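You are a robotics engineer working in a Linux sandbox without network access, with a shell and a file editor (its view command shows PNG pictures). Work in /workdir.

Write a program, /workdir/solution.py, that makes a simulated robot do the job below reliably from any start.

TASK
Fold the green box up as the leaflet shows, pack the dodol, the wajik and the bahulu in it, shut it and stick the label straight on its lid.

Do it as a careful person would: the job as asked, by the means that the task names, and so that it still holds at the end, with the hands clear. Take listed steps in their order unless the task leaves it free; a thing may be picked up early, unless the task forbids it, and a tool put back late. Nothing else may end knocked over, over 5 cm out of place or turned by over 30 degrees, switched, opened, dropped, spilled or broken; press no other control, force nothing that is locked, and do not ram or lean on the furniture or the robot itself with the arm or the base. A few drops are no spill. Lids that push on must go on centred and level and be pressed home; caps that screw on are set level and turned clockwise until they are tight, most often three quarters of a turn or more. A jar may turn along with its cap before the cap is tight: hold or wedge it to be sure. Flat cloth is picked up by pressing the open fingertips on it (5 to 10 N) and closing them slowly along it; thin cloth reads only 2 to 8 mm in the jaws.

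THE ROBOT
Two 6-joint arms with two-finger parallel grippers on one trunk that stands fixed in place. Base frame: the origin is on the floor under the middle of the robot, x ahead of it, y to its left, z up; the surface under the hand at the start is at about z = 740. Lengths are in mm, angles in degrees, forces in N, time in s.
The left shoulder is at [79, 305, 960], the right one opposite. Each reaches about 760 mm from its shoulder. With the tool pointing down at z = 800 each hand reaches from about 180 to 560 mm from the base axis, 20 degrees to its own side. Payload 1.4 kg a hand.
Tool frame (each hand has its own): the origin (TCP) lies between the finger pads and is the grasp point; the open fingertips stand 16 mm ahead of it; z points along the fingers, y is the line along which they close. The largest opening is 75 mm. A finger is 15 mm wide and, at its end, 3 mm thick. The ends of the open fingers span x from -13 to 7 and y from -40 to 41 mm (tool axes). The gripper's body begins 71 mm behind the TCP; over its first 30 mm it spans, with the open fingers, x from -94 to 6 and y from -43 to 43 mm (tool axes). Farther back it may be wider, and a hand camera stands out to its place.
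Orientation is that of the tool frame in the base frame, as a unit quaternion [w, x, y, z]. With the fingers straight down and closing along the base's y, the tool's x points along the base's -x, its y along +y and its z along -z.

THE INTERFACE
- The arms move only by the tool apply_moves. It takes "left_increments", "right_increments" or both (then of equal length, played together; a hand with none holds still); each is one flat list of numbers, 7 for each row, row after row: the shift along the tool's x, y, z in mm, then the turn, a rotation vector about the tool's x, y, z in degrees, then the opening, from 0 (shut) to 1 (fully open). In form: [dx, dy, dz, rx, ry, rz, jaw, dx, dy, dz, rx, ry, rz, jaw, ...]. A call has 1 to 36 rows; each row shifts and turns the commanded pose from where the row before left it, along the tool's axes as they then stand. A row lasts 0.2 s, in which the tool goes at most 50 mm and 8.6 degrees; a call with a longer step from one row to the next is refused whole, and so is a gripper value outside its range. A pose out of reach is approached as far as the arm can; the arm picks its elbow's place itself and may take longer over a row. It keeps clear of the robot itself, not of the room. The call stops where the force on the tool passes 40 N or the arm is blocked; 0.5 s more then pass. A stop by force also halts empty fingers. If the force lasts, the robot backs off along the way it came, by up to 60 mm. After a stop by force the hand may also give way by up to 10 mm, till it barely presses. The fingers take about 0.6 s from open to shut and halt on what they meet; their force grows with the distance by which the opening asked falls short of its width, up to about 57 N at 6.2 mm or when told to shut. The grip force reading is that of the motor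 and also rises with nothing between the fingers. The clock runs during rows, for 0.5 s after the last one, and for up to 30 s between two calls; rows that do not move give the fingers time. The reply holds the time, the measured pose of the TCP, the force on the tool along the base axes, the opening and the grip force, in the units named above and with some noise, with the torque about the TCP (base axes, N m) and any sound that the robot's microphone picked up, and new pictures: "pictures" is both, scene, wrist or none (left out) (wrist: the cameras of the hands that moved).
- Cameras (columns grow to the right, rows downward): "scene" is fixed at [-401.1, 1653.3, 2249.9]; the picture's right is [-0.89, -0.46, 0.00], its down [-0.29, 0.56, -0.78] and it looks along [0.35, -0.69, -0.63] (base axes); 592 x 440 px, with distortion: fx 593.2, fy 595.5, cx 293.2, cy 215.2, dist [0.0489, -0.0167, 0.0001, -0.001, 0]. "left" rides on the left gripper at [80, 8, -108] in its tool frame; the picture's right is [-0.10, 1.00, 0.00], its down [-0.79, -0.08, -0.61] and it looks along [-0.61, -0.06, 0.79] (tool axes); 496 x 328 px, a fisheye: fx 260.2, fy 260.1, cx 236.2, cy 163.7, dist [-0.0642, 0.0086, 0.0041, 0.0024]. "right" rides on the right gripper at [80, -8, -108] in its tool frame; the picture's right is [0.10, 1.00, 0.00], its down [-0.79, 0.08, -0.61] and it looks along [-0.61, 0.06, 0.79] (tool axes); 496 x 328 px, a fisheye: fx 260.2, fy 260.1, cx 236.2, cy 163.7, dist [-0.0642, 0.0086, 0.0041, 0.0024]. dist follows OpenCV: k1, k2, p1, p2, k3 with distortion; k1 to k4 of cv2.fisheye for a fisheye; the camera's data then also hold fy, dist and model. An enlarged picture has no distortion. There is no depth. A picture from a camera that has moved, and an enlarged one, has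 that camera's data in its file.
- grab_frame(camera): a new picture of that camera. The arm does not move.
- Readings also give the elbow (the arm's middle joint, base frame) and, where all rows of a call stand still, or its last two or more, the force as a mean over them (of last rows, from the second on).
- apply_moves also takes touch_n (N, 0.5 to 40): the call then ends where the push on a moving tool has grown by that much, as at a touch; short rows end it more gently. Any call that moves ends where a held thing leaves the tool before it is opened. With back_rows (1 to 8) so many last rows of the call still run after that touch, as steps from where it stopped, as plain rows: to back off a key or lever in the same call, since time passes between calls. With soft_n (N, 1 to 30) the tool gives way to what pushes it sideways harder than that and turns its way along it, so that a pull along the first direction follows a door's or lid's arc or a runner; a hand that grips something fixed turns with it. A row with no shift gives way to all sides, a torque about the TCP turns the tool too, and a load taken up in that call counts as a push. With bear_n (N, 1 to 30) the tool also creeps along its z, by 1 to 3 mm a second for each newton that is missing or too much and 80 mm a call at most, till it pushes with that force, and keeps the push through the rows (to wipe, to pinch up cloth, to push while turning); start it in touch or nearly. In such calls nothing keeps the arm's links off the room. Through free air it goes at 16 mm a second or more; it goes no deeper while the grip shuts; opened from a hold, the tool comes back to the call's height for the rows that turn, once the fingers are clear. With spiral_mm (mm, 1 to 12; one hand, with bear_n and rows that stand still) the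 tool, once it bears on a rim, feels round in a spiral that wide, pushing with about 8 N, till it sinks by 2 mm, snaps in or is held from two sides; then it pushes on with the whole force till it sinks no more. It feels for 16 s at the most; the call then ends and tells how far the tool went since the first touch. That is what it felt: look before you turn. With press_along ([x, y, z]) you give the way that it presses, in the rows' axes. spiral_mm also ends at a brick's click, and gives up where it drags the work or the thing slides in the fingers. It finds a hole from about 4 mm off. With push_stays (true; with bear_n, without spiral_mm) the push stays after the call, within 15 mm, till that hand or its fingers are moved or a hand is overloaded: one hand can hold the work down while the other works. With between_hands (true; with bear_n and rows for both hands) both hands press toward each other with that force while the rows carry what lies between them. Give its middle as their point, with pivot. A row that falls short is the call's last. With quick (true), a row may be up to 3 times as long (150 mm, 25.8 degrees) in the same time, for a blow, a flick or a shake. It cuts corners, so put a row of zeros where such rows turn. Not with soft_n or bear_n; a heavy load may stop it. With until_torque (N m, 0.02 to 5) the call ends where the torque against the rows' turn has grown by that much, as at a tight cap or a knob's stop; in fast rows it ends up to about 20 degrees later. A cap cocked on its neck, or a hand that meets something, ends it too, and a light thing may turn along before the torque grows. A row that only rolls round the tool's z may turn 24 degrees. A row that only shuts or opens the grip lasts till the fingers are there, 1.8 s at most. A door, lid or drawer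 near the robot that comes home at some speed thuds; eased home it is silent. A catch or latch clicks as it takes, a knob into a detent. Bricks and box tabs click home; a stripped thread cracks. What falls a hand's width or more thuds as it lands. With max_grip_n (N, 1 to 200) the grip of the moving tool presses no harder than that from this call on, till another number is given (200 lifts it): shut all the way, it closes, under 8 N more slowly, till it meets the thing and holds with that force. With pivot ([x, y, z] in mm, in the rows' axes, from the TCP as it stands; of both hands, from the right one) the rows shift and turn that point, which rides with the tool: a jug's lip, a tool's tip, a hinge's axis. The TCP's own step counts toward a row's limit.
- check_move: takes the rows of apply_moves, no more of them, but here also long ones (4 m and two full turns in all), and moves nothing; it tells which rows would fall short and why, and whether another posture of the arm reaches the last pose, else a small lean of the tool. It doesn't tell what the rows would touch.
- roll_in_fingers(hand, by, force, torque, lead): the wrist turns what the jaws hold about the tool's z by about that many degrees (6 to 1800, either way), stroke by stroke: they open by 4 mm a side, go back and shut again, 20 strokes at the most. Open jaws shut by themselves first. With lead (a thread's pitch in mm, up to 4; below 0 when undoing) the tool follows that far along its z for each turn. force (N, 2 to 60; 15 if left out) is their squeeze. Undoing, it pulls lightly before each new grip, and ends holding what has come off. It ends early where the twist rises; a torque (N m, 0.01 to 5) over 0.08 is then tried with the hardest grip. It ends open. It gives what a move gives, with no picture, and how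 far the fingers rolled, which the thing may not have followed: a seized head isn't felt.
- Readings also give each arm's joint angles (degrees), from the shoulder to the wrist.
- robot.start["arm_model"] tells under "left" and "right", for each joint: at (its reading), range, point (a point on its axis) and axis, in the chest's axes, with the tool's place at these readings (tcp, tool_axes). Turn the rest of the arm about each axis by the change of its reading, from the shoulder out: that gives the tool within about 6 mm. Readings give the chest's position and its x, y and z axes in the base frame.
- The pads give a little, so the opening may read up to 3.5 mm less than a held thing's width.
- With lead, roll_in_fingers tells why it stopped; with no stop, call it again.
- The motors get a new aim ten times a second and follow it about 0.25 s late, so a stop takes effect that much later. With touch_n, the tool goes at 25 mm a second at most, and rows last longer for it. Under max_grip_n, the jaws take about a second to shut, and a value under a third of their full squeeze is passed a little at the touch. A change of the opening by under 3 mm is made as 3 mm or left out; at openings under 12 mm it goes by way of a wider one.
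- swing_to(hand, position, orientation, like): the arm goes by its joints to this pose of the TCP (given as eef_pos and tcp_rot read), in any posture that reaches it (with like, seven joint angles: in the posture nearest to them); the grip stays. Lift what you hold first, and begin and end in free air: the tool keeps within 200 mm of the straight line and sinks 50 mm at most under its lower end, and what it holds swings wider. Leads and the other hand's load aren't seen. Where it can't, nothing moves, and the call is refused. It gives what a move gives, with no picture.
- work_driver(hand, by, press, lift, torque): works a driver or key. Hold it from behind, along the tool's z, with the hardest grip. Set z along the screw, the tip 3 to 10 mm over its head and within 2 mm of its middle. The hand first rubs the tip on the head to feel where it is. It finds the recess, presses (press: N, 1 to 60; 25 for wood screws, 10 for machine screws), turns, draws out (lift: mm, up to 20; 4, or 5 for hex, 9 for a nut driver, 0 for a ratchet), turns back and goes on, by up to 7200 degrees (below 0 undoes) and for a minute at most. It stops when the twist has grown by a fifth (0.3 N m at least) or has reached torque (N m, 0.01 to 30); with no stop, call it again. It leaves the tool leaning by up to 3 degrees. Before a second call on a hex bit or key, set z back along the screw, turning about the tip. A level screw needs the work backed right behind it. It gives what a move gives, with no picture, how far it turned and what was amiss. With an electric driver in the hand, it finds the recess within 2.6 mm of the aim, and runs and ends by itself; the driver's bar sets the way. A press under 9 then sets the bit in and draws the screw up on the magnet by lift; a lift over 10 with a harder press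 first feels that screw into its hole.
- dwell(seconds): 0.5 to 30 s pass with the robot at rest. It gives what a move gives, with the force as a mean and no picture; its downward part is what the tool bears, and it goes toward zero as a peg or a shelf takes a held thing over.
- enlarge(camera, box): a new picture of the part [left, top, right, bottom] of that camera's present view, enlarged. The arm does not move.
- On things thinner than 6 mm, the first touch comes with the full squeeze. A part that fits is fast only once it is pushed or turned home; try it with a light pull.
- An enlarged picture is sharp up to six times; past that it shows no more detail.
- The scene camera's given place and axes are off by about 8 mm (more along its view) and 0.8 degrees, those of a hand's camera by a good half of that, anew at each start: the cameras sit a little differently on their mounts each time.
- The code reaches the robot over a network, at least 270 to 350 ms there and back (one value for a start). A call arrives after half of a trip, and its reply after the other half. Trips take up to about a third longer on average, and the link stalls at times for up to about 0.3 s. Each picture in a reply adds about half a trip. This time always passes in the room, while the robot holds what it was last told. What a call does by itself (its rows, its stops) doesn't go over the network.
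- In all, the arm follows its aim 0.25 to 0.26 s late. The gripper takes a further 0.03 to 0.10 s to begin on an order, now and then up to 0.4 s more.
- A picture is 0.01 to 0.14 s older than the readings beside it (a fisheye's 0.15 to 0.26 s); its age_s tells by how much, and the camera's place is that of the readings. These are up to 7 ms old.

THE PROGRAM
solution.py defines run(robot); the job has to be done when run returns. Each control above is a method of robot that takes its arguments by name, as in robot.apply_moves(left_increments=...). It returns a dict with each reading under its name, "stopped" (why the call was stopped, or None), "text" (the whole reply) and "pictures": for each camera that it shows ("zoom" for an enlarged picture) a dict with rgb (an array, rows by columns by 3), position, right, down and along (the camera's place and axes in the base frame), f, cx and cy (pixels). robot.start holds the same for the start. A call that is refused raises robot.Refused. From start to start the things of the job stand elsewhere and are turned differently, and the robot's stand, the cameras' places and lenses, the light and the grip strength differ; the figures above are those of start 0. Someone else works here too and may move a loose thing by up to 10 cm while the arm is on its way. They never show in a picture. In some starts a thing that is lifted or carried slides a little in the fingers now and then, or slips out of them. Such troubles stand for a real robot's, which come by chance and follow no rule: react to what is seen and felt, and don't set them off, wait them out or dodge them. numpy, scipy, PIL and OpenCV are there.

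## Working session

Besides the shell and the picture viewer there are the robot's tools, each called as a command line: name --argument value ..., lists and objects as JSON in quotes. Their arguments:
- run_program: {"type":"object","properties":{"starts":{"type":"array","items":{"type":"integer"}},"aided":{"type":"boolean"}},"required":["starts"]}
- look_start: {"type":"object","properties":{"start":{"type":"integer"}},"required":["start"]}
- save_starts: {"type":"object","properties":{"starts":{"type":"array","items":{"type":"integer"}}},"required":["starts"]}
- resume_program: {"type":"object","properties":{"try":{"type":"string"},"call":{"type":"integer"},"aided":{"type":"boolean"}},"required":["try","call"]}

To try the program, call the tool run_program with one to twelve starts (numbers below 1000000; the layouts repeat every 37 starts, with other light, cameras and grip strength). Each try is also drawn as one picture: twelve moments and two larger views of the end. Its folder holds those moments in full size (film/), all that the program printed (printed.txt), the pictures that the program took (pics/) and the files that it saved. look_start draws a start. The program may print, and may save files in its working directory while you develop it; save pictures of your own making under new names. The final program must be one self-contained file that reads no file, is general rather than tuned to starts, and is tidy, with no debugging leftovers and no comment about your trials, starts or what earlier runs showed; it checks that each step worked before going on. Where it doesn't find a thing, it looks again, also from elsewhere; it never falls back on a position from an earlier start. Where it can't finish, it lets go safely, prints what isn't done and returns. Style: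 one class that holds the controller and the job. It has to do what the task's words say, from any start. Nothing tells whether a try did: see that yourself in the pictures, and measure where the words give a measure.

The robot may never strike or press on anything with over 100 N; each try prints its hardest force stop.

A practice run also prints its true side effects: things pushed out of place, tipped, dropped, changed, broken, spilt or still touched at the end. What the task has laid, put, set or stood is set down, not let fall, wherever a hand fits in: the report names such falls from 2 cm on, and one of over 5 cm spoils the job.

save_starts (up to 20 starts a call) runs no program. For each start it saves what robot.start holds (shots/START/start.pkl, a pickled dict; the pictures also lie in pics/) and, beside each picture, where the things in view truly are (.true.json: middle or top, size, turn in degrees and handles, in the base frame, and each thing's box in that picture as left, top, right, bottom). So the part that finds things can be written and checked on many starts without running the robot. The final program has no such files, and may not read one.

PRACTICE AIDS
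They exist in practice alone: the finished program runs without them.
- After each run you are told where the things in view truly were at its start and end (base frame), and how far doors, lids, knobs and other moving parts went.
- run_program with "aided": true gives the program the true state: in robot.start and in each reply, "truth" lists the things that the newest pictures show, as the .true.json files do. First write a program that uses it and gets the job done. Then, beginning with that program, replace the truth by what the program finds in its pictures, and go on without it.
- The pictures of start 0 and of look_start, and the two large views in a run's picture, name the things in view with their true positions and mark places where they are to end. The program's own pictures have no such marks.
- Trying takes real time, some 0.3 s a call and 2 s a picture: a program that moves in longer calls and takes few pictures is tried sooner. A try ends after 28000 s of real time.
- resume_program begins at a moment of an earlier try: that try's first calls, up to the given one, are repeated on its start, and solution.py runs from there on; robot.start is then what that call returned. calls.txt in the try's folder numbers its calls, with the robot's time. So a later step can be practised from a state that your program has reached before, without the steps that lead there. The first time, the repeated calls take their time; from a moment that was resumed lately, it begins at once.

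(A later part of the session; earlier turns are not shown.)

```bash
cd /workdir; ./tl.sh 040_start17 '=== shut' 75 215; echo ......; ./tl.sh 040_start26 '=== shut' 50 215
```

```text
=== shut the lid by left t=1793.3 cost -18 along [4.7 -2.1 -8.6] box [446.1 79.3 -61.5] 
 look left [589] hits 99 0.81 misfit 0 place [446.2 79.2 -61.6] lw=83(87)~2.0
[590] near t=1807.4 | l tip[-40.2 54.3 187.3] err[2.1 -0.4 -3.2] F[1.3 1.5 0.6] w75.1 g0 B456,81,741,-61,0 llw=87.4 rlw=88.8 tf=71.2
[593] over t=1812.5 | l tip[-37. 13. 128.7] err[5.4 11.1 1.4] F[0.2 1.2 3.2] w59.1 g1 B455,81,741,-61,0 llw=87.4 l=10.3 rlw=88.8 tf=115.7
[597] down t=1819.5 | l tip[-38.4 -11.3 85.8] err[4.1 1.1 5.3] F[-0.3 -1.2 6.5] w35.4 g3 B428,68,742,-62,0 llw=87.4 l=33.7 tf=144.5
[599] home t=1824.1 | l tip[-32.4 -25.1 95.5] err[10.2 36.4 26.2] F[-4.2 -0.9 19.2] w75.1 g0 B426,67,742,-64,0 llw=87.4 l=14.4 tf=85.8
[601] leave t=1827.3 | l tip[-44.3 -57.7 137.7] err[-1.8 3.8 -1.6] F[-1.1 -0.1 -1.5] w75.1 g0 B406,62,741,-57,0 llw=87.4 l=15.2 tf=83.5
[603] away t=1830.9 | l tip[-41.4 54.9 232.2] err[0.8 0.3 -1.3] F[-1.7 -2.7 -0.9] w75.1 g0 B413,70,741,-61,0 llw=87.4 l=11.2 rlw=88.7 tf=75.8
 look left [605] hits 105 0.67 misfit 0 place [415.4 78.1 -61.8] NEW lid=18(11)~3.9 tuck=62(76)~2.9 lw=83(87)~2.9
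 INSPECT True {'tuck': (62, 76), 'place': array([11.4, 8. , -0.7])}
=== shut the lid by left t=1830.9 cost -26 along [4.7 -2.1 -8.6] box [415.4 78.1 -61.8] 
 look left [607] hits 91 0.73 misfit 5 place [414.6 76.5 -61.8] lid=18(11)~3.1 tuck=63(76)~2.9 lw=83(87)~2.9
[608] near t=1840.7 | l tip[9.3 19.2 180.1] err[1.8 0.4 -0.5] F[-0.6 -0.3 0.6] w75.1 g0 B413,70,741,-61,0 llw=87.4 l=11.2 rlw=88.7 tf=75.8
[611] over t=1845.8 | l tip[7.1 3.3 127.2] err[-0.8 0.3 -1.4] F[-0.3 -1.1 3.3] w61.0 g0 B413,70,741,-61,0 llw=87.4 l=21.9 rlw=88.7 tf=115.1
[615] down t=1852.5 | l tip[11.9 -0.1 91.3] err[3.8 7.8 9.4] F[1. 1.9 4.2] w34.3 g3 B412,69,741,-61,0 llw=87.4 l=32.4 rlw=88.7 tf=146.4
[617] home t=1856.9 | l tip[19. -30.6 92.5] err[10.8 29.6 21.9] F[-3.9 0.7 16.9] w75.1 g2 B401,59,741,-62,0 llw=87.4 l=22.7 rlw=88.7 tf=86.4
[619] leave t=1860.2 | l tip[6.5 -55.5 138.6] err[-1.3 4.7 -2. ] F[0. -0.1 -1.3] w74.8 g0 B380,54,741,-61,0 llw=87.4 l=15.7 rlw=88.7 tf=86.1
[621] away t=1863.5 | l tip[8.3 18.7 220.7] err[1. -0.1 -2.8] F[-2. -2.8 -0.7] w74.8 g0 B380,54,741,-61,0 llw=87.4 l=14.6 rlw=88.7 tf=86.1
 look left [623] NONE
 look left [625] hits 236 0.63 misfit 1 place [368.2 53.9 -61.4] NEW lid=97(15)~1.0 tuck=63(86)~7.0 lw=83(87)~2.9
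 look right [627] hits 220 0.76 misfit 1 place [368.5 54.6 -61.4] lid=14(15)~1.7
=== shut the lid by left t=1878.9 cost -30 along [2.4 -2.3 -9.4] box [368.5 54.6 -61.4] 
 look left [630] hits 125 0.91 misfit 4 place [368.7 54.4 -61.4]
[631] near t=1890.1 | l tip[7.2 21.6 158.7] err[1.1 -0. -5.9] F[1.1 1.6 -0.1] w74.8 g0 B380,54,741,-61,0 llw=87.4 l=14.6 rlw=88.7 tf=86.1
[634] over t=1895.3 | l tip[8.6 0.1 127.3] err[2.4 0.5 1.3] F[0.9 1.4 1.2] w62.6 g0 B380,54,741,-61,0 llw=87.4 l=22.9 rlw=88.7 tf=102.0
[638] down t=1902.1 | l tip[9.5 -12.6 84.6] err[3.2 -0.7 4.2] F[0.3 -0.6 4.7] w32.4 g4 B374,51,741,-61,0 llw=88.3 l=57.0 rlw=88.7 tf=145.0
[640] home t=1906.7 | l tip[13. -36.4 76.5] err[6.7 26.1 8.4] F[1.7 1.2 5.3] w75.1 g0 B371,48,741,-61,0 llw=88.6 l=67.9 rlw=88.7 tf=93.9
[642] leave t=1910.0 | l tip[4.4 -58.3 136.7] err[-1.7 4.4 -1.4] F[-0.7 0.4 -0.9] w75.1 g0 B359,42,741,-61,0 llw=88.8 l=42.4 rlw=88.8 tf=82.4
[644] away t=1913.0 | l tip[4.9 21. 203.9] err[-1.1 -0.6 -3.8] F[-1.2 -0.9 -0.8] w75.1 g0 B359,42,741,-61,0 llw=88.8 l=42.4 rlw=88.8 tf=82.4
 look left [646] hits 114 0.70 misfit 0 place [345.9 49.3 -60.9] NEW lid=37(42)~2.9
=== shut the lid by left t=1913.0 cost -30 along [0. -2.3 -9.7] box [345.9 49.3 -60.9] 
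 look left [648] hits 194 0.70 misfit 11 place [348.1 43. -60.9] lid=39(42)~1.3
[649] near t=1921.7 | l tip[-24.8 -13.1 124. ] err[-2. -1.1 -3.9] F[0.1 0.2 0.1] w75.1 g0 B359,42,741,-61,0 llw=88.8 l=42.4 rlw=88.8 tf=82.4
[652] over t=1926.8 | l tip[-23.3 -12. 109.7] err[-0.5 -2.1 -2.3] F[2.7 0.3 0.6] w64.0 g1 B360,43,741,-61,0 llw=88.8 l=45.5 rlw=88.8 tf=92.1
[656] down t=1933.6 | l tip[-23.5 -15.5 72.8] err[-0.5 -4.5 -3.8] F[0.7 -1.6 3.1] w30.5 g2 B364,46,741,-61,0 llw=88.8 l=75.0 tf=133.8
[658] home t=1938.2 | l tip[-21.9 -55.7 61.5] err[1.3 8.5 -1.8] F[0.3 3. 6.7] w75.1 g1 B350,40,741,-59,0 llw=89.1 l=91.3 tf=88.5
[660] press t=1940.4 | l tip[-21.3 -55.3 60.3] err[2. 8.8 -2.9] F[0.3 2.4 24.5] w75.1 g1 B350,40,741,-59,0 llw=89.1 l=91.3 tf=88.4
[663] leave t=1958.4 | l tip[-23.5 -62. 131.4] err[-0.7 2.2 -1.8] F[0.3 1.4 -0.8] w74.8 g0 B350,40,741,-59,0 llw=89.1 l=91.3 tf=88.3
[665] away t=1960.8 | l tip[-23.2 -12.5 169.9] err[-0.7 -0.5 -1. ] F[-1.3 0.3 -0.8] w74.8 g0 B350,40,741,-59,0 llw=89.1 l=91.3 tf=88.3
 look left [667] hits 173 0.74 misfit 0 place [342.9 34.4 -58.7] NEW lid=89(91)~1.5
SHUT FAILED Snag('shut')
[671] near t=1971.6 | r tip[317.2 -195.5 88.3] err[-1.1 -1.6 -1.1] F[1. -0.8 1.8] w44.0 g0 B350,40,741,-59,0 llw=89.1 l=91.3 tf=88.3
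[673] on t=1974.0 | r tip[315.9 -176.6 72.6] err[0.6 -3. -2.4] F[-0.3 -0.4 0.3] w44.0 g0 B350,40,741,-59,0 llw=89.1 l=91.3 tf=88.3
[677] pinch t=1979.1 | r tip[317. -171.5 81.6] err[1.6 2.8 6. ] F[-0.3 -0.5 0.5] w0.3 g55 B350,40,741,-59,0 llw=89.1 l=91.3 tf=88.3
[678] off t=1983.3 | r tip[318.8 -203.7 160. ] err[-0.8 -0.4 -0. ] F[1.1 -0.2 -1.5] w0.3 g55 B350,40,741,-59,0 llw=89.1 l=91.3 tf=88.3
=== lay the label by right t=1983.3 cost -60 along [0. 5.7 -8.2] box [342.9 34.4 -58.7] 
 look right [682] hits 107 0.66 misfit 5 place [342.5 32.8 -58.8] lid=88(91)~1.5
[683] near t=1993.9 | r tip[4.7 5.7 127.2] err[1.7 -2. -4.5] F[-0.4 0.6 2. ] w0.3 g56 B350,40,741,-59,0 llw=89.1 l=91.3 rlw=89.1 tf=88.3
[686] down t=2000.1 | r tip[3.1 -17.9 70.2] err[0.1 1.3 2.1] F[0.3 -2.8 8.8] w0.3 g55 B352,42,741,-59,0 llw=89.1 l=91.5 rlw=89.1 tf=88.1
[690] leave t=2010.3 | r tip[1.7 -63. 133.9] err[-1.2 -2. 0. ] F[0.3 0.5 -1.5] w20.2 g0 | l tip[-14. 37.4 65.6] err[1.1 -3.1 1. ] F[-1.8 -0.2 9.7] w0.0 g38 B351,41,741,-59,0 llw=89.1 l=91.3 rlw=89.1 tf=88.3
 look right [694] hits 274 0.84 misfit 0 place [341.3 40. -58.8] NEW
=== press the label on by left t=2014.8 cost -33 along [0. -0. -10.] box [341.3 40. -58.8] 
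 look left [697] hits 214 0.92 misfit 2 place [341.3 40.2 -59. ]
[698] near t=2026.8 | l tip[12.1 -3.6 79.1] err[0. -1.2 -2.8] F[-0.7 0.3 0.7] w0.0 g40 B351,41,741,-59,0 llw=89.1 l=91.3 rlw=89.1 tf=88.3
[702] press t=2044.5 | l tip[-8.6 -1.8 72. ] err[-1.7 0.5 -3.8] F[1. 0.3 -1.6] w0.0 g40 B344,38,741,-62,0 llw=89.1 l=89.9 rlw=89.0 tf=89.7
[703] leave t=2046.4 | l tip[-6.7 -0.1 136. ] err[0.4 2.2 -0.9] F[-0.5 -0.1 -1.2] w0.0 g40 B344,38,741,-62,0 llw=89.1 l=89.9 rlw=89.0 tf=89.7
 look left [704] hits 191 0.82 misfit 2 place [337.6 39.6 -61.7] NEW
 look left [705] hits 207 0.94 misfit 3 place [336.7 39.2 -62.2] back=87(91)~0.9 lid=88(90)~1.2
ALL DONE
[705] end t=2046.4 B344,38,741,-62,0 llw=89.1 l=89.9 rlw=89.0 tf=89.7
......
=== shut the lid by left t=1932.6 cost -15 along [4.7 -2.1 -8.6] box [442.4 95.8 -65. ] 
 look left [697] hits 98 0.80 misfit 1 place [442.7 95.9 -65. ]
[698] near t=1941.5 | l tip[-45. 53.9 186.5] err[-2.6 0.5 -1.6] F[0.2 0.1 -0.1] w74.5 g0 B448,97,741,-65,0 llw=90.9 lwt=73.2 rlw=87.2 tf=73.2
[700] over t=1945.5 | l tip[-42.9 14.9 136.6] err[-0.2 9.4 7.2] F[0.2 2.3 2.4] w58.8 g2 B448,97,741,-65,0 llw=90.9 lwt=73.2 l=7.5 rlw=87.2 tf=112.7
[704] down t=1952.0 | l tip[-42. -7.8 86.8] err[0.8 1.5 4.7] F[-1. -1.5 5.1] w34.5 g2 B425,82,741,-64,0 llw=90.9 lwt=73.1 l=31.6 tf=145.6
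[706] home t=1956.3 | l tip[-40.1 -31.3 91.6] err[2.8 27.7 20.6] F[-2.8 -0.3 16.3] w74.5 g0 B420,78,741,-63,0 llw=90.8 lwt=73.1 l=19.2 tf=84.1
[708] leave t=1959.4 | l tip[-48. -51.5 142.8] err[-5.3 7.6 1.7] F[-0.4 -0.6 -0.1] w74.5 g0 B408,75,741,-58,0 llw=90.8 lwt=73.1 l=13.7 tf=84.0
[710] away t=1962.9 | l tip[-44. 54.8 231.9] err[-1.7 1.5 0.8] F[-2. -2.5 -0.2] w74.5 g0 B412,80,741,-61,0 llw=90.8 lwt=73.1 l=9.9 rlw=87.1 tf=77.0
 look left [712] hits 178 0.87 misfit 1 place [406.6 79.4 -62.2] NEW lid=11(10)~2.1
 INSPECT True {'left inner': (81, 106)}
=== shut the lid by left t=1962.9 cost -26 along [4.7 -2.1 -8.6] box [406.6 79.4 -62.2] 
 look left [714] hits 98 0.82 misfit 1 place [406.3 78.8 -62. ]
[715] near t=1969.5 | l tip[3.2 33.1 181.4] err[-2.8 -0.3 1.3] F[1.1 1.8 0.2] w74.5 g0 B412,80,741,-61,0 llw=90.8 lwt=73.1 l=9.9 rlw=87.1 tf=77.0
[718] over t=1974.3 | l tip[3.6 6.6 131.1] err[-2.4 3. 1.2] F[-1. -1.4 1.2] w58.6 g0 B412,80,741,-61,0 llw=90.8 lwt=73.1 l=19.7 rlw=87.0 tf=107.8
 STOPPED stopped in row 14 (left hand): the held thing left the tool; the commanded pose is now the measured one
[723] down t=1981.9 | l tip[7.7 -3.3 93.5] err[1.7 7.3 10.5] F[-0.3 1.3 5.7] w33.4 g4 B404,75,741,-62,0 llw=90.8 lwt=73.1 l=38.9 rlw=87.8 tf=147.4
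[725] home t=1986.4 | l tip[16. -31.8 92.2] err[9.9 28.9 20.5] F[-1.2 0.9 15.9] w75.0 g1 B389,60,741,-61,0 llw=90.8 lwt=73.1 l=23.7 rlw=87.2 tf=89.4
[727] leave t=1989.5 | l tip[3.5 -59.5 139.5] err[-2.6 1.1 -2.2] F[-1.2 -0.8 -0.9] w74.8 g0 B368,55,741,-60,0 llw=90.7 lwt=73.1 l=18.0 rlw=87.1 tf=86.7
[729] away t=1992.6 | l tip[6. 31.7 219.2] err[0.1 -1.7 -4. ] F[-2.2 -1.9 -0.7] w74.8 g0 B368,55,741,-60,0 llw=90.7 lwt=73.1 l=18.1 rlw=87.1 tf=86.7
 look left [731] hits 132 0.84 misfit 2 place [360. 56.9 -60.3] NEW lid=18(18)~2.0 tuck=83(87)~1.7
=== shut the lid by left t=1992.6 cost -30 along [2.4 -2.3 -9.4] box [360. 56.9 -60.3] 
 ANCHOR left False [-0.1 -0.2 0.1 -1. -0.2 -0.9] 5.100000000000136
 look left [734] hits 108 0.84 misfit 1 place [360.5 56.5 -60.2]
[735] near t=2001.2 | l tip[5.5 16.2 159.4] err[-0.7 -1.3 -2.8] F[0. -0.1 0.3] w74.8 g0 B368,55,741,-60,0 llw=90.7 lwt=73.1 l=18.1 rlw=87.1 tf=86.7
[738] over t=2006.1 | l tip[5.5 4. 127.7] err[-0.8 1.6 0.7] F[0.2 0.9 1.1] w64.0 g0 B368,55,741,-60,0 llw=90.7 lwt=73.1 l=24.9 rlw=87.1 tf=103.6
[741] down t=2011.6 | l tip[5.6 -9.2 85. ] err[-0.7 0.3 4.1] F[-1.4 -1.8 6.1] w32.2 g3 B364,53,741,-60,0 llw=90.7 lwt=73.1 l=56.3 rlw=88.3 tf=146.2
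[743] home t=2016.1 | l tip[12.1 -21.2 88.3] err[5.7 39.7 19.6] F[-2.2 4.2 11.9] w75.0 g0 B357,44,741,-58,0 llw=90.7 lwt=73.1 l=30.9 rlw=87.2 tf=99.3
[745] leave t=2019.1 | l tip[5.2 -55.5 138.5] err[-1.2 5.4 -0.2] F[0. 0.1 -0.9] w75.0 g0 B328,33,741,-58,0 llw=90.7 lwt=73.1 l=23.5 rlw=87.2 tf=86.7
[747] away t=2021.9 | l tip[5.3 17.1 203.6] err[-1. -0.4 -1.6] F[-2.3 -1.7 -1. ] w75.0 g0 B328,33,741,-58,0 llw=90.7 lwt=73.1 l=23.5 rlw=87.2 tf=86.7
 look left [749] NONE
 look left [751] hits 208 0.61 misfit 1 place [320.3 31.8 -58.3] NEW lid=25(24)~1.3 tuck=83(87)~2.1
 INSPECT True {'left inner': (81, 106)}
=== shut the lid by left t=2027.9 cost -27 along [0. -2.4 -9.7] box [320.3 31.8 -58.3] 
 look left [753] hits 163 0.77 misfit 2 place [320.7 31.5 -58.3]
[754] near t=2035.7 | l tip[-24.1 5.7 149.7] err[-0.5 0.3 -0.4] F[0.6 0.1 0.6] w75.0 g0 B328,33,741,-58,0 llw=90.7 lwt=73.1 l=23.5 rlw=87.2 tf=86.7
[755] over t=2038.5 | l tip[-24.8 1.1 123.5] err[-1.1 0.1 -0.5] F[-0.3 -1.2 1.4] w64.0 g0 B329,34,741,-58,0 llw=90.7 lwt=73.1 l=28.3 rlw=87.2 tf=99.2
[758] down t=2044.0 | l tip[-25.4 -11.7 79.2] err[-1.5 -2.7 0.5] F[-2.1 0.1 3.3] w31.2 g3 B328,33,741,-58,0 llw=90.7 lwt=73.1 l=66.1 tf=141.3
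[760] home t=2048.6 | l tip[-22.9 -50.1 72. ] err[1.3 11.6 6. ] F[0.1 3. 7.8] w75.0 g0 B316,26,741,-56,0 llw=90.4 lwt=73.1 l=79.2 tf=79.0
[762] press t=2050.9 | l tip[-23.9 -50.6 65.8] err[0.3 11.1 -0.1] F[0.3 2.2 22.7] w75.0 g0 B316,26,741,-56,0 llw=89.0 lwt=73.1 l=85.8 tf=55.5
[765] leave t=2068.7 | l tip[-24.4 -58.9 136.6] err[-0.4 2.7 0.7] F[0.6 0.6 -0.5] w75.0 g0 B313,25,741,-55,0 llw=88.9 lwt=73.1 l=53.9 rlw=88.3 tf=69.0
[767] away t=2071.5 | l tip[-23.6 6.3 192.7] err[-0.1 0.9 -0.3] F[-2.8 -1. -0.8] w75.0 g0 B313,25,741,-55,0 llw=88.9 lwt=73.1 l=53.9 rlw=88.3 tf=69.0
 look left [769] hits 182 0.78 misfit 0 place [306. 25.3 -55.2] NEW lid=51(54)~1.8
 INSPECT True {'left inner': (81, 106)}
SHUT FAILED Snag('shut')
END Snag('shut')
[769] end t=2071.5 B313,25,741,-55,0 llw=88.9 lwt=73.1 l=53.9 rlw=88.3 tf=69.0
```

```bash
cd /workdir; grep -h 'thing label\|^edge' runs/040_start*/out.txt | head -50 | cut -c1-120; ls runs/040_start17/z06[6-9]* runs/040_start17/pics | tail -22; tail -12 runs/040_start17/calls.txt | cut -c1-150
```

```text
edge 156.31200944425106 offset [-3.2  1.6] 0.8323407993881973 t 93.4
   thing label far 999 at [ 340.8 -262. ] -60 off [ 4.  -2.1] -0.0
edge 176.6903186872118 offset [-5.3 -2.6] 1.0238992250172574 t 97.9
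   thing label far 999 at [ 324.3 -293.3] -113 off [4.1 2.2] -0.3
   thing label far 999 at [ 324.3 -293.3] -113 off [4.1 2.2] -0.3
   thing label far 999 at [ 324.3 -293.3] -113 off [4.1 2.2] -0.3
   thing label far 999 at [ 324.3 -293.3] -113 off [4.1 2.2] -0.3
edge 236.29137807835406 offset [-1.1 -3.5] 1.562579067193279 t 122.4
   thing label far 999 at [ 567.7 -200.3] -69 off [ 0.8 -1.1] -0.1
edge 290 offset [ 9.2 -4.9] 0.28711126059794356 t 98.2
   thing label far 999 at [ 566.6 -243.5] -126 off [5.4 1.7] -0.6
edge 172 offset [-9.1  0.8] -0.09028841893736303 t 89.0
   thing label far 999 at [ 379.8 -311.7] -50 off [ 3.1 -0.8] 0.3
   thing label far 999 at [ 379.8 -311.7] -50 off [ 3.1 -0.8] 0.3
   thing label far 999 at [ 379.8 -311.7] -50 off [ 3.1 -0.8] 0.3
   thing label far 999 at [ 379.8 -311.7] -50 off [ 3.1 -0.8] 0.3
edge 284 offset [ 3.4 -4.9] -0.25232203451078483 t 89.5
   thing label far 999 at [ 491.3 -329.4] -65 off [-0.4  0.6] -0.3
edge 177.5174613162347 offset [-4.6 -4.5] 1.0258536708887818 t 104.2
   thing label far 999 at [ 431.5 -318.4] -114 off [2.2 1.5] -0.3
edge 219.31160666920073 offset [-11.4   0.5] -1.5459577468178785 t 93.1
   thing label far 999 at [ 417.6 -500. ] -87 off [6.9 0.8] 0.9
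   thing label far 999 at [ 417.6 -500. ] -87 off [6.9 0.8] 0.9
   thing label far 999 at [ 417.6 -500. ] -87 off [6.9 0.8] 0.9
   thing label far 999 at [ 417.6 -500. ] -87 off [6.9 0.8] 0.9
edge 276 offset [-4.6  1.2] -0.5590810903684384 t 116.8
   thing label far 999 at [ 623.8 -287.6] -67 off [5.  2.4] 0.7
   thing label far 999 at [ 623.8 -287.6] -67 off [5.  2.4] 0.7
   thing label far 999 at [ 623.8 -287.6] -67 off [5.  2.4] 0.7
   thing label far 999 at [ 623.8 -287.6] -67 off [5.  2.4] 0.7
edge 183.8264729855639 offset [ 2.6 -1.6] -0.4204806522224433 t 89.7
   thing label far 999 at [ 534.1 -359.6] -73 off [2.6 1.3] -0.7
   thing label far 999 at [ 534.1 -359.6] -73 off [2.6 1.3] -0.7
edge 123.55101648811578 offset [-9.5 -2.3] 0.70692191620821 t 105.9
   thing label far 999 at [ 297.8 -339.7] -89 off [ 3.1 -0.9] -0.3
   thing label far 999 at [ 297.8 -339.7] -89 off [ 3.1 -0.9] -0.3
   thing label far 999 at [ 297.8 -339.7] -89 off [ 3.1 -0.9] -0.3
   thing label far 999 at [ 297.8 -339.7] -89 off [ 3.1 -0.9] -0.3
728_left.json
728_left.png
730_right.json
730_right.png
735_zoom.json
735_zoom.png
740_zoom.json
740_zoom.png
743_right.json
743_right.png
748_zoom.json
748_zoom.png
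753_zoom.json
753_zoom.png
756_right.json
756_right.png
759_left.json
759_left.png
766_left.json
766_left.png
767_left.json
767_left.png
694 2015.2 s grab_frame
695 2019.9 s apply_moves
696 2023.8 s apply_moves
697 2024.1 s grab_frame
698 2026.8 s apply_moves
699 2027.9 s apply_moves
700 2029.0 s apply_moves
701 2037.1 s apply_moves
702 2044.5 s apply_moves
703 2046.4 s apply_moves
704 2046.8 s grab_frame
705 2048.1 s grab_frame
```

```bash
cd /workdir; ls runs/040_start17/pics/*.png | tail -14 | tr '\n' ' '; python3 mont.py v/a.png 3 1 $(ls runs/040_start17/pics/*.png | tail -12 | head -12)
```

```text
runs/040_start17/pics/722_zoom.png runs/040_start17/pics/725_zoom.png runs/040_start17/pics/727_zoom.png runs/040_start17/pics/728_left.png runs/040_start17/pics/730_right.png runs/040_start17/pics/735_zoom.png runs/040_start17/pics/740_zoom.png runs/040_start17/pics/743_right.png runs/040_start17/pics/748_zoom.png runs/040_start17/pics/753_zoom.png runs/040_start17/pics/756_right.png runs/040_start17/pics/759_left.png runs/040_start17/pics/766_left.png runs/040_start17/pics/767_left.png 
```

View /workdir/v/a.png

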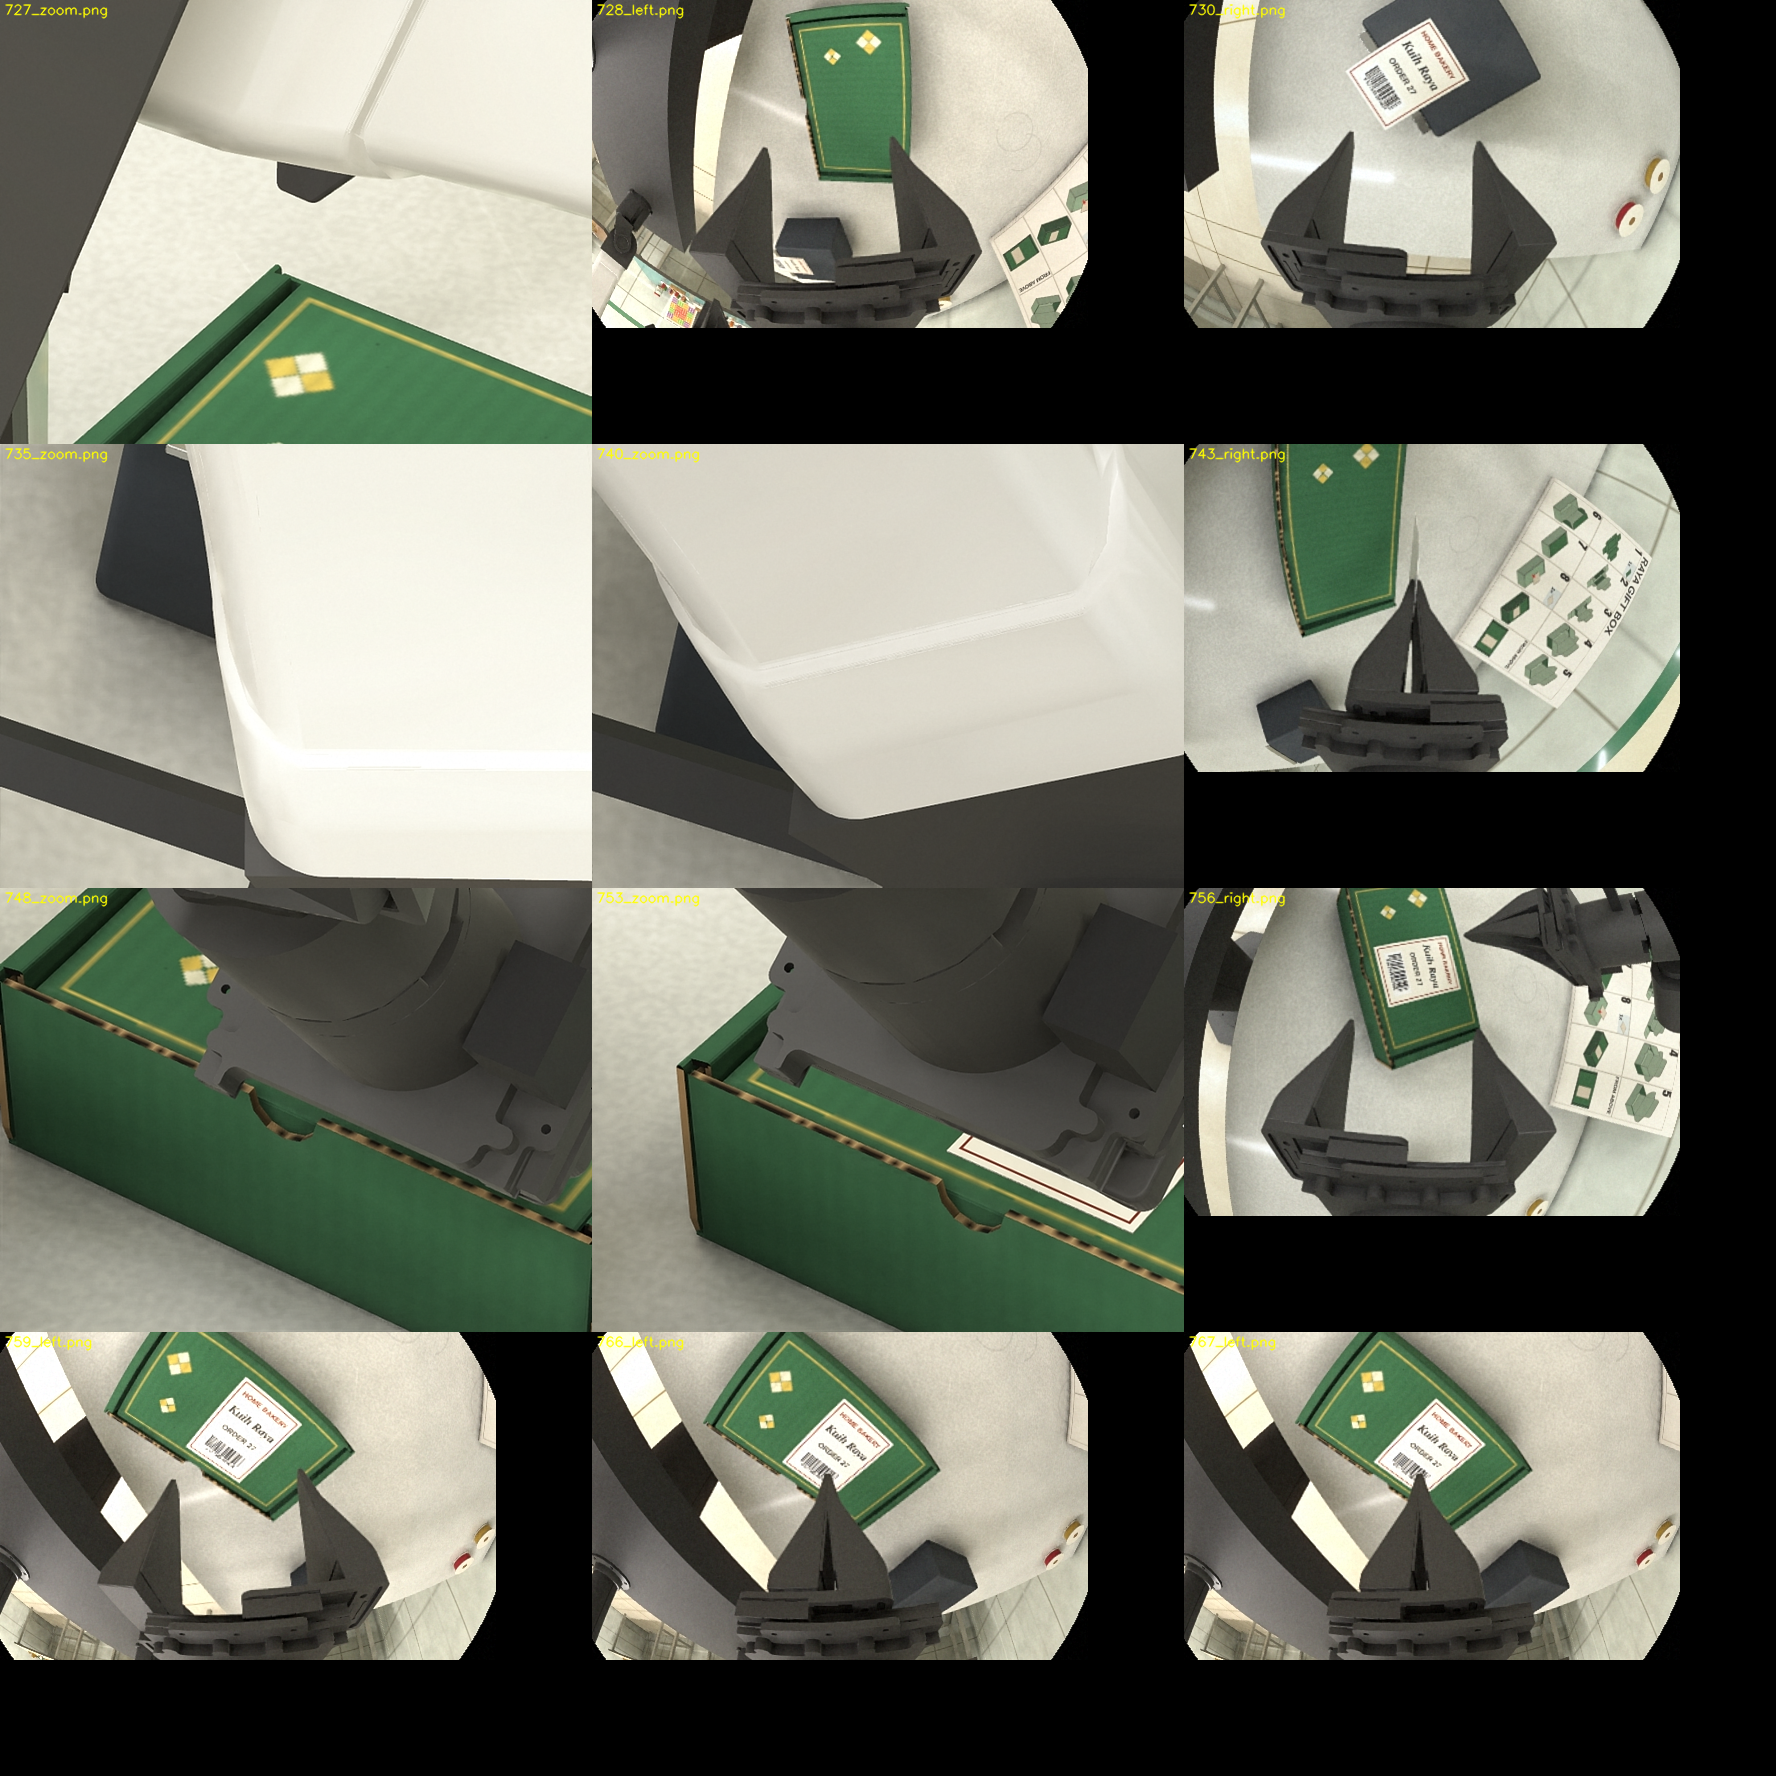

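```bash
cd /workdir; grep TABS runs/040_start*/out.txt | sed 's/runs.040_start//; s/.out.txt//' | tr '\n' ';'; echo; for s in 6 10 17 25 26 12; do echo "## $s"; grep -A7 '=== roll' runs/040_start$s/out.txt | grep -E '^===|\] (squeeze|down)' | sed -E 's/ +/ /g; s/\| [lr] tip[^B]*B/B/2; s/ (lbe|lfe|rbe|rfe|fw|bw|llw|rlw|tf)=[-0-9.]+//g; s/\[ /[/g' | cut -c1-190; done
```

```text
1:TABS roll right clicks 2 t 1075.9;10:TABS roll left clicks 0 t 1360.3;10:TABS roll left clicks 2 t 1481.8;10:TABS roll right clicks 2 t 1694.8;12:TABS roll left clicks 0 t 1034.0;12:TABS roll left clicks 0 t 1264.4;12:TABS roll left clicks 0 t 1488.1;16:TABS roll left clicks 2 t 1371.1;16:TABS roll left clicks 0 t 1813.9;17:TABS roll left clicks 2 t 1108.1;17:TABS roll right clicks 2 t 1342.5;18:TABS roll left clicks 2 t 901.7;18:TABS roll left clicks 0 t 1402.1;25:TABS roll left clicks 2 t 1012.3;25:TABS roll right clicks 2 t 1176.1;26:TABS roll left clicks 2 t 1130.4;26:TABS roll right clicks 2 t 1405.9;4:TABS roll left clicks 2 t 858.9;4:TABS roll right clicks 2 t 1031.0;6:TABS roll left clicks 2 t 922.5;6:TABS roll right clicks 2 t 1104.3;
## 6
=== roll left by left t=733.4 cost -57 along [1.9 6.9 -6.9] box [369.5 -17.3 -81.2] 
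[237] down t=751.4 | l tip[-73.2 33.7 46.4] err[5.8 1. 18.3] F[-3.1 -9.1 16.4] w45.3 g21 | r tip[149.1 -19.3 2.8] err[3.2 -3.3 1.3] F[-0.1 -2.1 24.2] w45.1 g0 B380,-21,741,-82,0 liw=116.5 lo
[239] squeeze t=754.7 | l tip[-89. 38. 42.4] err[5.8 10. 22.5] F[-4.9 -6.7 14.1] w19.2 g45 | r tip[147.8 -19.6 2.7] err[1.9 -3.6 1.3] F[1.1 -2.6 21.8] w45.0 g0 B381,-21,741,-82,0 liw=124.2 l
=== roll right by right t=1040.7 cost -67 along [-1.9 6.9 -6.9] box [395.3 -13.4 -85.7] 
[349] down t=1060.8 | r tip[90.3 30.4 25.1] err[11.6 -1.1 -3.5] F[-0.9 -0.2 3.8] w41.4 g1 | l tip[-96.6 -2.5 37. ] err[-1.6 -2.5 -5. ] F[1.5 -0. 8.5] w8.7 g52 B406,-16,741,-86,0 liw=97.0 low
[351] squeeze t=1064.0 | r tip[96.6 31. 21.6] err[2.2 4. 1.2] F[-0.9 2.7 1.2] w8.2 g51 | l tip[-94.3 -3.1 37. ] err[0.7 -3.1 -5. ] F[-0.9 -1.8 9.2] w8.7 g52 B406,-17,741,-86,0 liw=97.1 low=8
## 10
=== roll left by left t=938.9 cost -72 along [3. 6.9 -6.5] box [395. 98.3 -126.7] 
[295] down t=959.5 | l tip[-85.7 31.4 29.5] err[-6.9 -0.4 1.1] F[0.9 0.3 4.1] w41.3 g1 | r tip[122.5 -0.2 2.9] err[2.5 -0.2 -0.1] F[1. -1.6 19.3] w69.6 g0 B403,93,741,-128,0 liw=126.9 low=90
[297] squeeze t=963.2 | l tip[-94.3 32.1 27.9] err[0.3 4.8 7.7] F[-0.2 -4.3 6.4] w12.9 g40 | r tip[122.4 0.2 2.7] err[2.4 0.2 -0.3] F[3. -1.7 18.8] w69.6 g0 B403,93,741,-128,0 liw=124.2 low=
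=== roll left by left t=1379.8 cost -59 along [3.8 6.9 -6.1] box [420.5 89.9 -124.7] 
[435] down t=1400.5 | l tip[-95.6 24. 23.6] err[-14.6 -7.6 -5.3] F[-0.1 0.7 0.3] w40.9 g0 | r tip[125.3 -12.8 4.2] err[2.2 -2.1 2.7] F[0.7 -1.1 20.7] w69.6 g0 B428,86,741,-125,0 liw=109.3 lo
[437] squeeze t=1403.7 | l tip[-97.7 23.6 18.9] err[-0.9 -3.4 -1.8] F[0. 1.4 4.7] w8.0 g54 | r tip[125. -12.7 4. ] err[2. -2. 2.6] F[3. -1.2 20.1] w69.6 g0 B428,86,741,-125,0 liw=123.5 low=9
=== roll right by right t=1605.7 cost -66 along [-3. 6.9 -6.5] box [427.6 120.3 -117.9] 
[526] down t=1632.8 | r tip[96.9 31. 22.8] err[18.4 -0.4 -6.4] F[-0.4 0.3 1.6] w41.3 g1 | l tip[-94. -15.8 39.5] err[1. -1.8 -2.5] F[0.7 -1.5 9.9] w8.8 g54 B435,113,741,-119,0 liw=100.5 low=
[528] squeeze t=1635.9 | r tip[98.6 30.7 19.6] err[4.3 3.8 -1.4] F[-0.3 -0.1 0. ] w8.4 g54 | l tip[-93.3 -15.4 39.6] err[1.7 -1.4 -2.4] F[-0. -1.6 11.2] w8.8 g53 B435,113,741,-119,0 liw=100.
## 17
=== roll left by left t=1019.5 cost -71 along [1.9 6.9 -6.9] box [428.1 -8.9 -65.9] 
[299] down t=1041.0 | l tip[-76.6 34.6 46.8] err[2.2 1.9 18. ] F[-1.5 -4.3 11.7] w42.9 g10 | r tip[122.8 -4.7 1.9] err[-3.3 -4.7 0.4] F[-0.7 -2.6 21. ] w69.9 g0 B439,-8,742,-66,0 liw=119.3 l
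[301] squeeze t=1044.2 | l tip[-92.6 35.3 33.3] err[2. 7.2 12.7] F[-2.1 -1.1 7.1] w15.7 g38 | r tip[122. -4.6 2. ] err[-4.1 -4.6 0.5] F[1.7 -2. 19.4] w69.9 g0 B439,-8,741,-66,0 liw=123.8 low
=== roll right by right t=1263.7 cost -70 along [-3. 6.9 -6.5] box [461.5 37.9 -115.5] 
[384] down t=1287.5 | r tip[92.2 33.4 25. ] err[12.9 0.6 -3.9] F[-0.1 0.6 1.1] w41.3 g0 | l tip[-94.8 -1.1 39.3] err[0.2 -1.1 -2.7] F[1.6 -0.6 9.6] w8.6 g55 B471,37,741,-115,0 liw=99.4 low=8
[386] squeeze t=1290.8 | r tip[98.8 31.5 22.3] err[3.7 3.4 1.7] F[-1.2 1.3 1. ] w8.4 g55 | l tip[-92.5 -0.9 39.4] err[2.5 -0.9 -2.6] F[-0. -0.4 10.5] w8.6 g55 B469,37,741,-116,0 liw=99.4 low
## 25
=== roll left by right t=921.2 cost -65 along [1.9 6.9 -6.9] box [363.9 57.6 51.4] 
[284] down t=949.5 | r tip[-83.8 36.8 35.6] err[-3.6 3.1 6.4] F[0.9 -0.5 4.3] w41.5 g1 | l tip[119.1 6.8 3.4] err[-0.9 6.8 0.4] F[-2. 4.5 21.5] w69.7 g0 B375,68,741,53,0 liw=124.3 low=90.1 l
[286] squeeze t=952.6 | r tip[-88.9 33.4 35.1] err[7.3 3.6 14.2] F[2.5 -1.6 7.7] w17.9 g48 | l tip[117.9 6.1 3.6] err[-2.1 6.1 0.6] F[-0.1 4.4 20.8] w69.7 g0 B374,68,741,53,0 liw=124.5 low=9
=== roll right by left t=1107.3 cost -56 along [-1.9 6.9 -6.9] box [368.2 -120.6 132.1] 
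[349] down t=1133.4 | l tip[92.6 31.3 25.5] err[15.3 -0.2 -3.9] F[0.3 0.2 1.4] w41.3 g0 | r tip[-93.4 0.8 40. ] err[1.6 0.8 -2. ] F[0.7 -0.5 8.9] w8.8 g51 B381,-107,741,134,0 liw=92.0 low=89
[351] squeeze t=1136.6 | l tip[98.4 29.4 22.5] err[5.3 2.2 1.4] F[-0.3 1.2 1. ] w8.3 g50 | r tip[-92.7 0.3 39.9] err[2.3 0.3 -2.1] F[-0.4 -0.7 9.5] w8.8 g51 B381,-107,742,134,0 liw=92.0 low=
## 26
=== roll left by left t=920.6 cost -67 along [3. 6.9 -6.5] box [456.2 88.4 -111.9] 
[290] down t=943.3 | l tip[-83.6 31.6 31.8] err[-4.6 0.5 3. ] F[2.1 -0.9 4.6] w41.2 g1 | r tip[119.9 -1.9 1.8] err[-0.1 -1.9 -1.2] F[1.5 -2. 18.6] w69.6 g0 B461,91,741,-111,0 liw=125.1 low=9
[292] squeeze t=946.9 | l tip[-91.5 31.4 31.5] err[3.2 4.8 10.9] F[-0.1 -1.9 6.8] w21.0 g46 | r tip[119.4 -1.2 2. ] err[-0.6 -1.2 -1. ] F[2.9 -2.8 20.3] w69.5 g0 B461,91,741,-111,0 liw=123.1
=== roll right by right t=1335.0 cost -61 along [-3. 6.9 -6.5] box [462.4 92.8 -114.8] 
[440] down t=1355.4 | r tip[95.8 33.6 23.5] err[16.6 0.3 -5.8] F[-1. 0.2 1.6] w41.5 g1 | l tip[-96.1 -2.9 37.9] err[-1.1 -2.9 -4.1] F[0.8 -0.6 10. ] w8.5 g53 B470,94,741,-115,0 liw=105.5 low
[442] squeeze t=1358.4 | r tip[97.1 32.6 20.9] err[2.1 3.9 -0.2] F[-3.4 1.8 -1.1] w8.2 g51 | l tip[-93.3 -2.2 37.9] err[1.7 -2.2 -4.1] F[-1. -2.3 10.8] w8.5 g52 B469,93,741,-115,0 liw=105.6 
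## 12
=== roll left by right t=808.4 cost -69 along [3. 6.9 -6.5] box [455.5 -2.2 32.7] 
[240] down t=832.6 | r tip[-82.4 29.8 33.4] err[-4.1 -2.3 5.4] F[0. -0.1 3.2] w41.6 g2 | l tip[146.4 1.1 2. ] err[-4.3 -1.2 -0.3] F[-1.5 1.1 18.9] w0.0 g38 B456,-11,741,31,0 liw=123.3 low=90
[242] squeeze t=835.9 | r tip[-87.9 28.1 34.4] err[6.3 0.6 14.6] F[-1.1 0.5 6.3] w25.8 g45 | l tip[145.3 0. 1.7] err[-5.4 -2.2 -0.7] F[-0.5 -0.3 18.6] w0.0 g38 B456,-11,741,31,0 liw=117.6 lo
=== roll left by right t=1047.7 cost -69 along [3.8 6.9 -6.1] box [457.8 -3.7 36.3] 
[317] down t=1067.4 | r tip[-83.1 31.8 29.4] err[-4.6 0.5 0.9] F[1.6 -1.3 2.5] w41.0 g1 | l tip[146.8 18. 2.3] err[1. -0.6 0.8] F[-1.4 0.5 19.8] w0.0 g38 B461,-11,742,35,0 liw=111.5 low=89.3
[319] squeeze t=1070.9 | r tip[-87.3 29.5 29.8] err[6.9 2.7 9.5] F[0.6 1.5 4.3] w22.4 g46 | l tip[144.7 18.1 0.9] err[-1.1 -0.5 -0.5] F[0.6 -2.4 18.7] w0.0 g38 B461,-11,741,35,0 liw=116.6 lo
=== roll left by right t=1270.8 cost -54 along [3.8 6.9 -6.1] box [483.3 -3.2 34.8] 
[389] down t=1290.4 | r tip[-86.3 30.9 30.3] err[-8.1 -0.4 2.1] F[0.2 -0.9 2.9] w41.0 g0 | l tip[145.8 4.3 3.2] err[-0.4 2.1 3.1] F[-1. 1.9 20.2] w0.0 g38 B485,-11,741,34,0 liw=109.4 low=89.
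[391] squeeze t=1293.8 | r tip[-90.3 28.7 31.1] err[3.7 1.9 11.1] F[-0.5 0.5 5.8] w21.3 g37 | l tip[145.3 3.7 3.3] err[-0.9 1.5 3.1] F[-0. -0.2 18.7] w0.0 g39 B485,-11,741,34,0 liw=118.0 low
```

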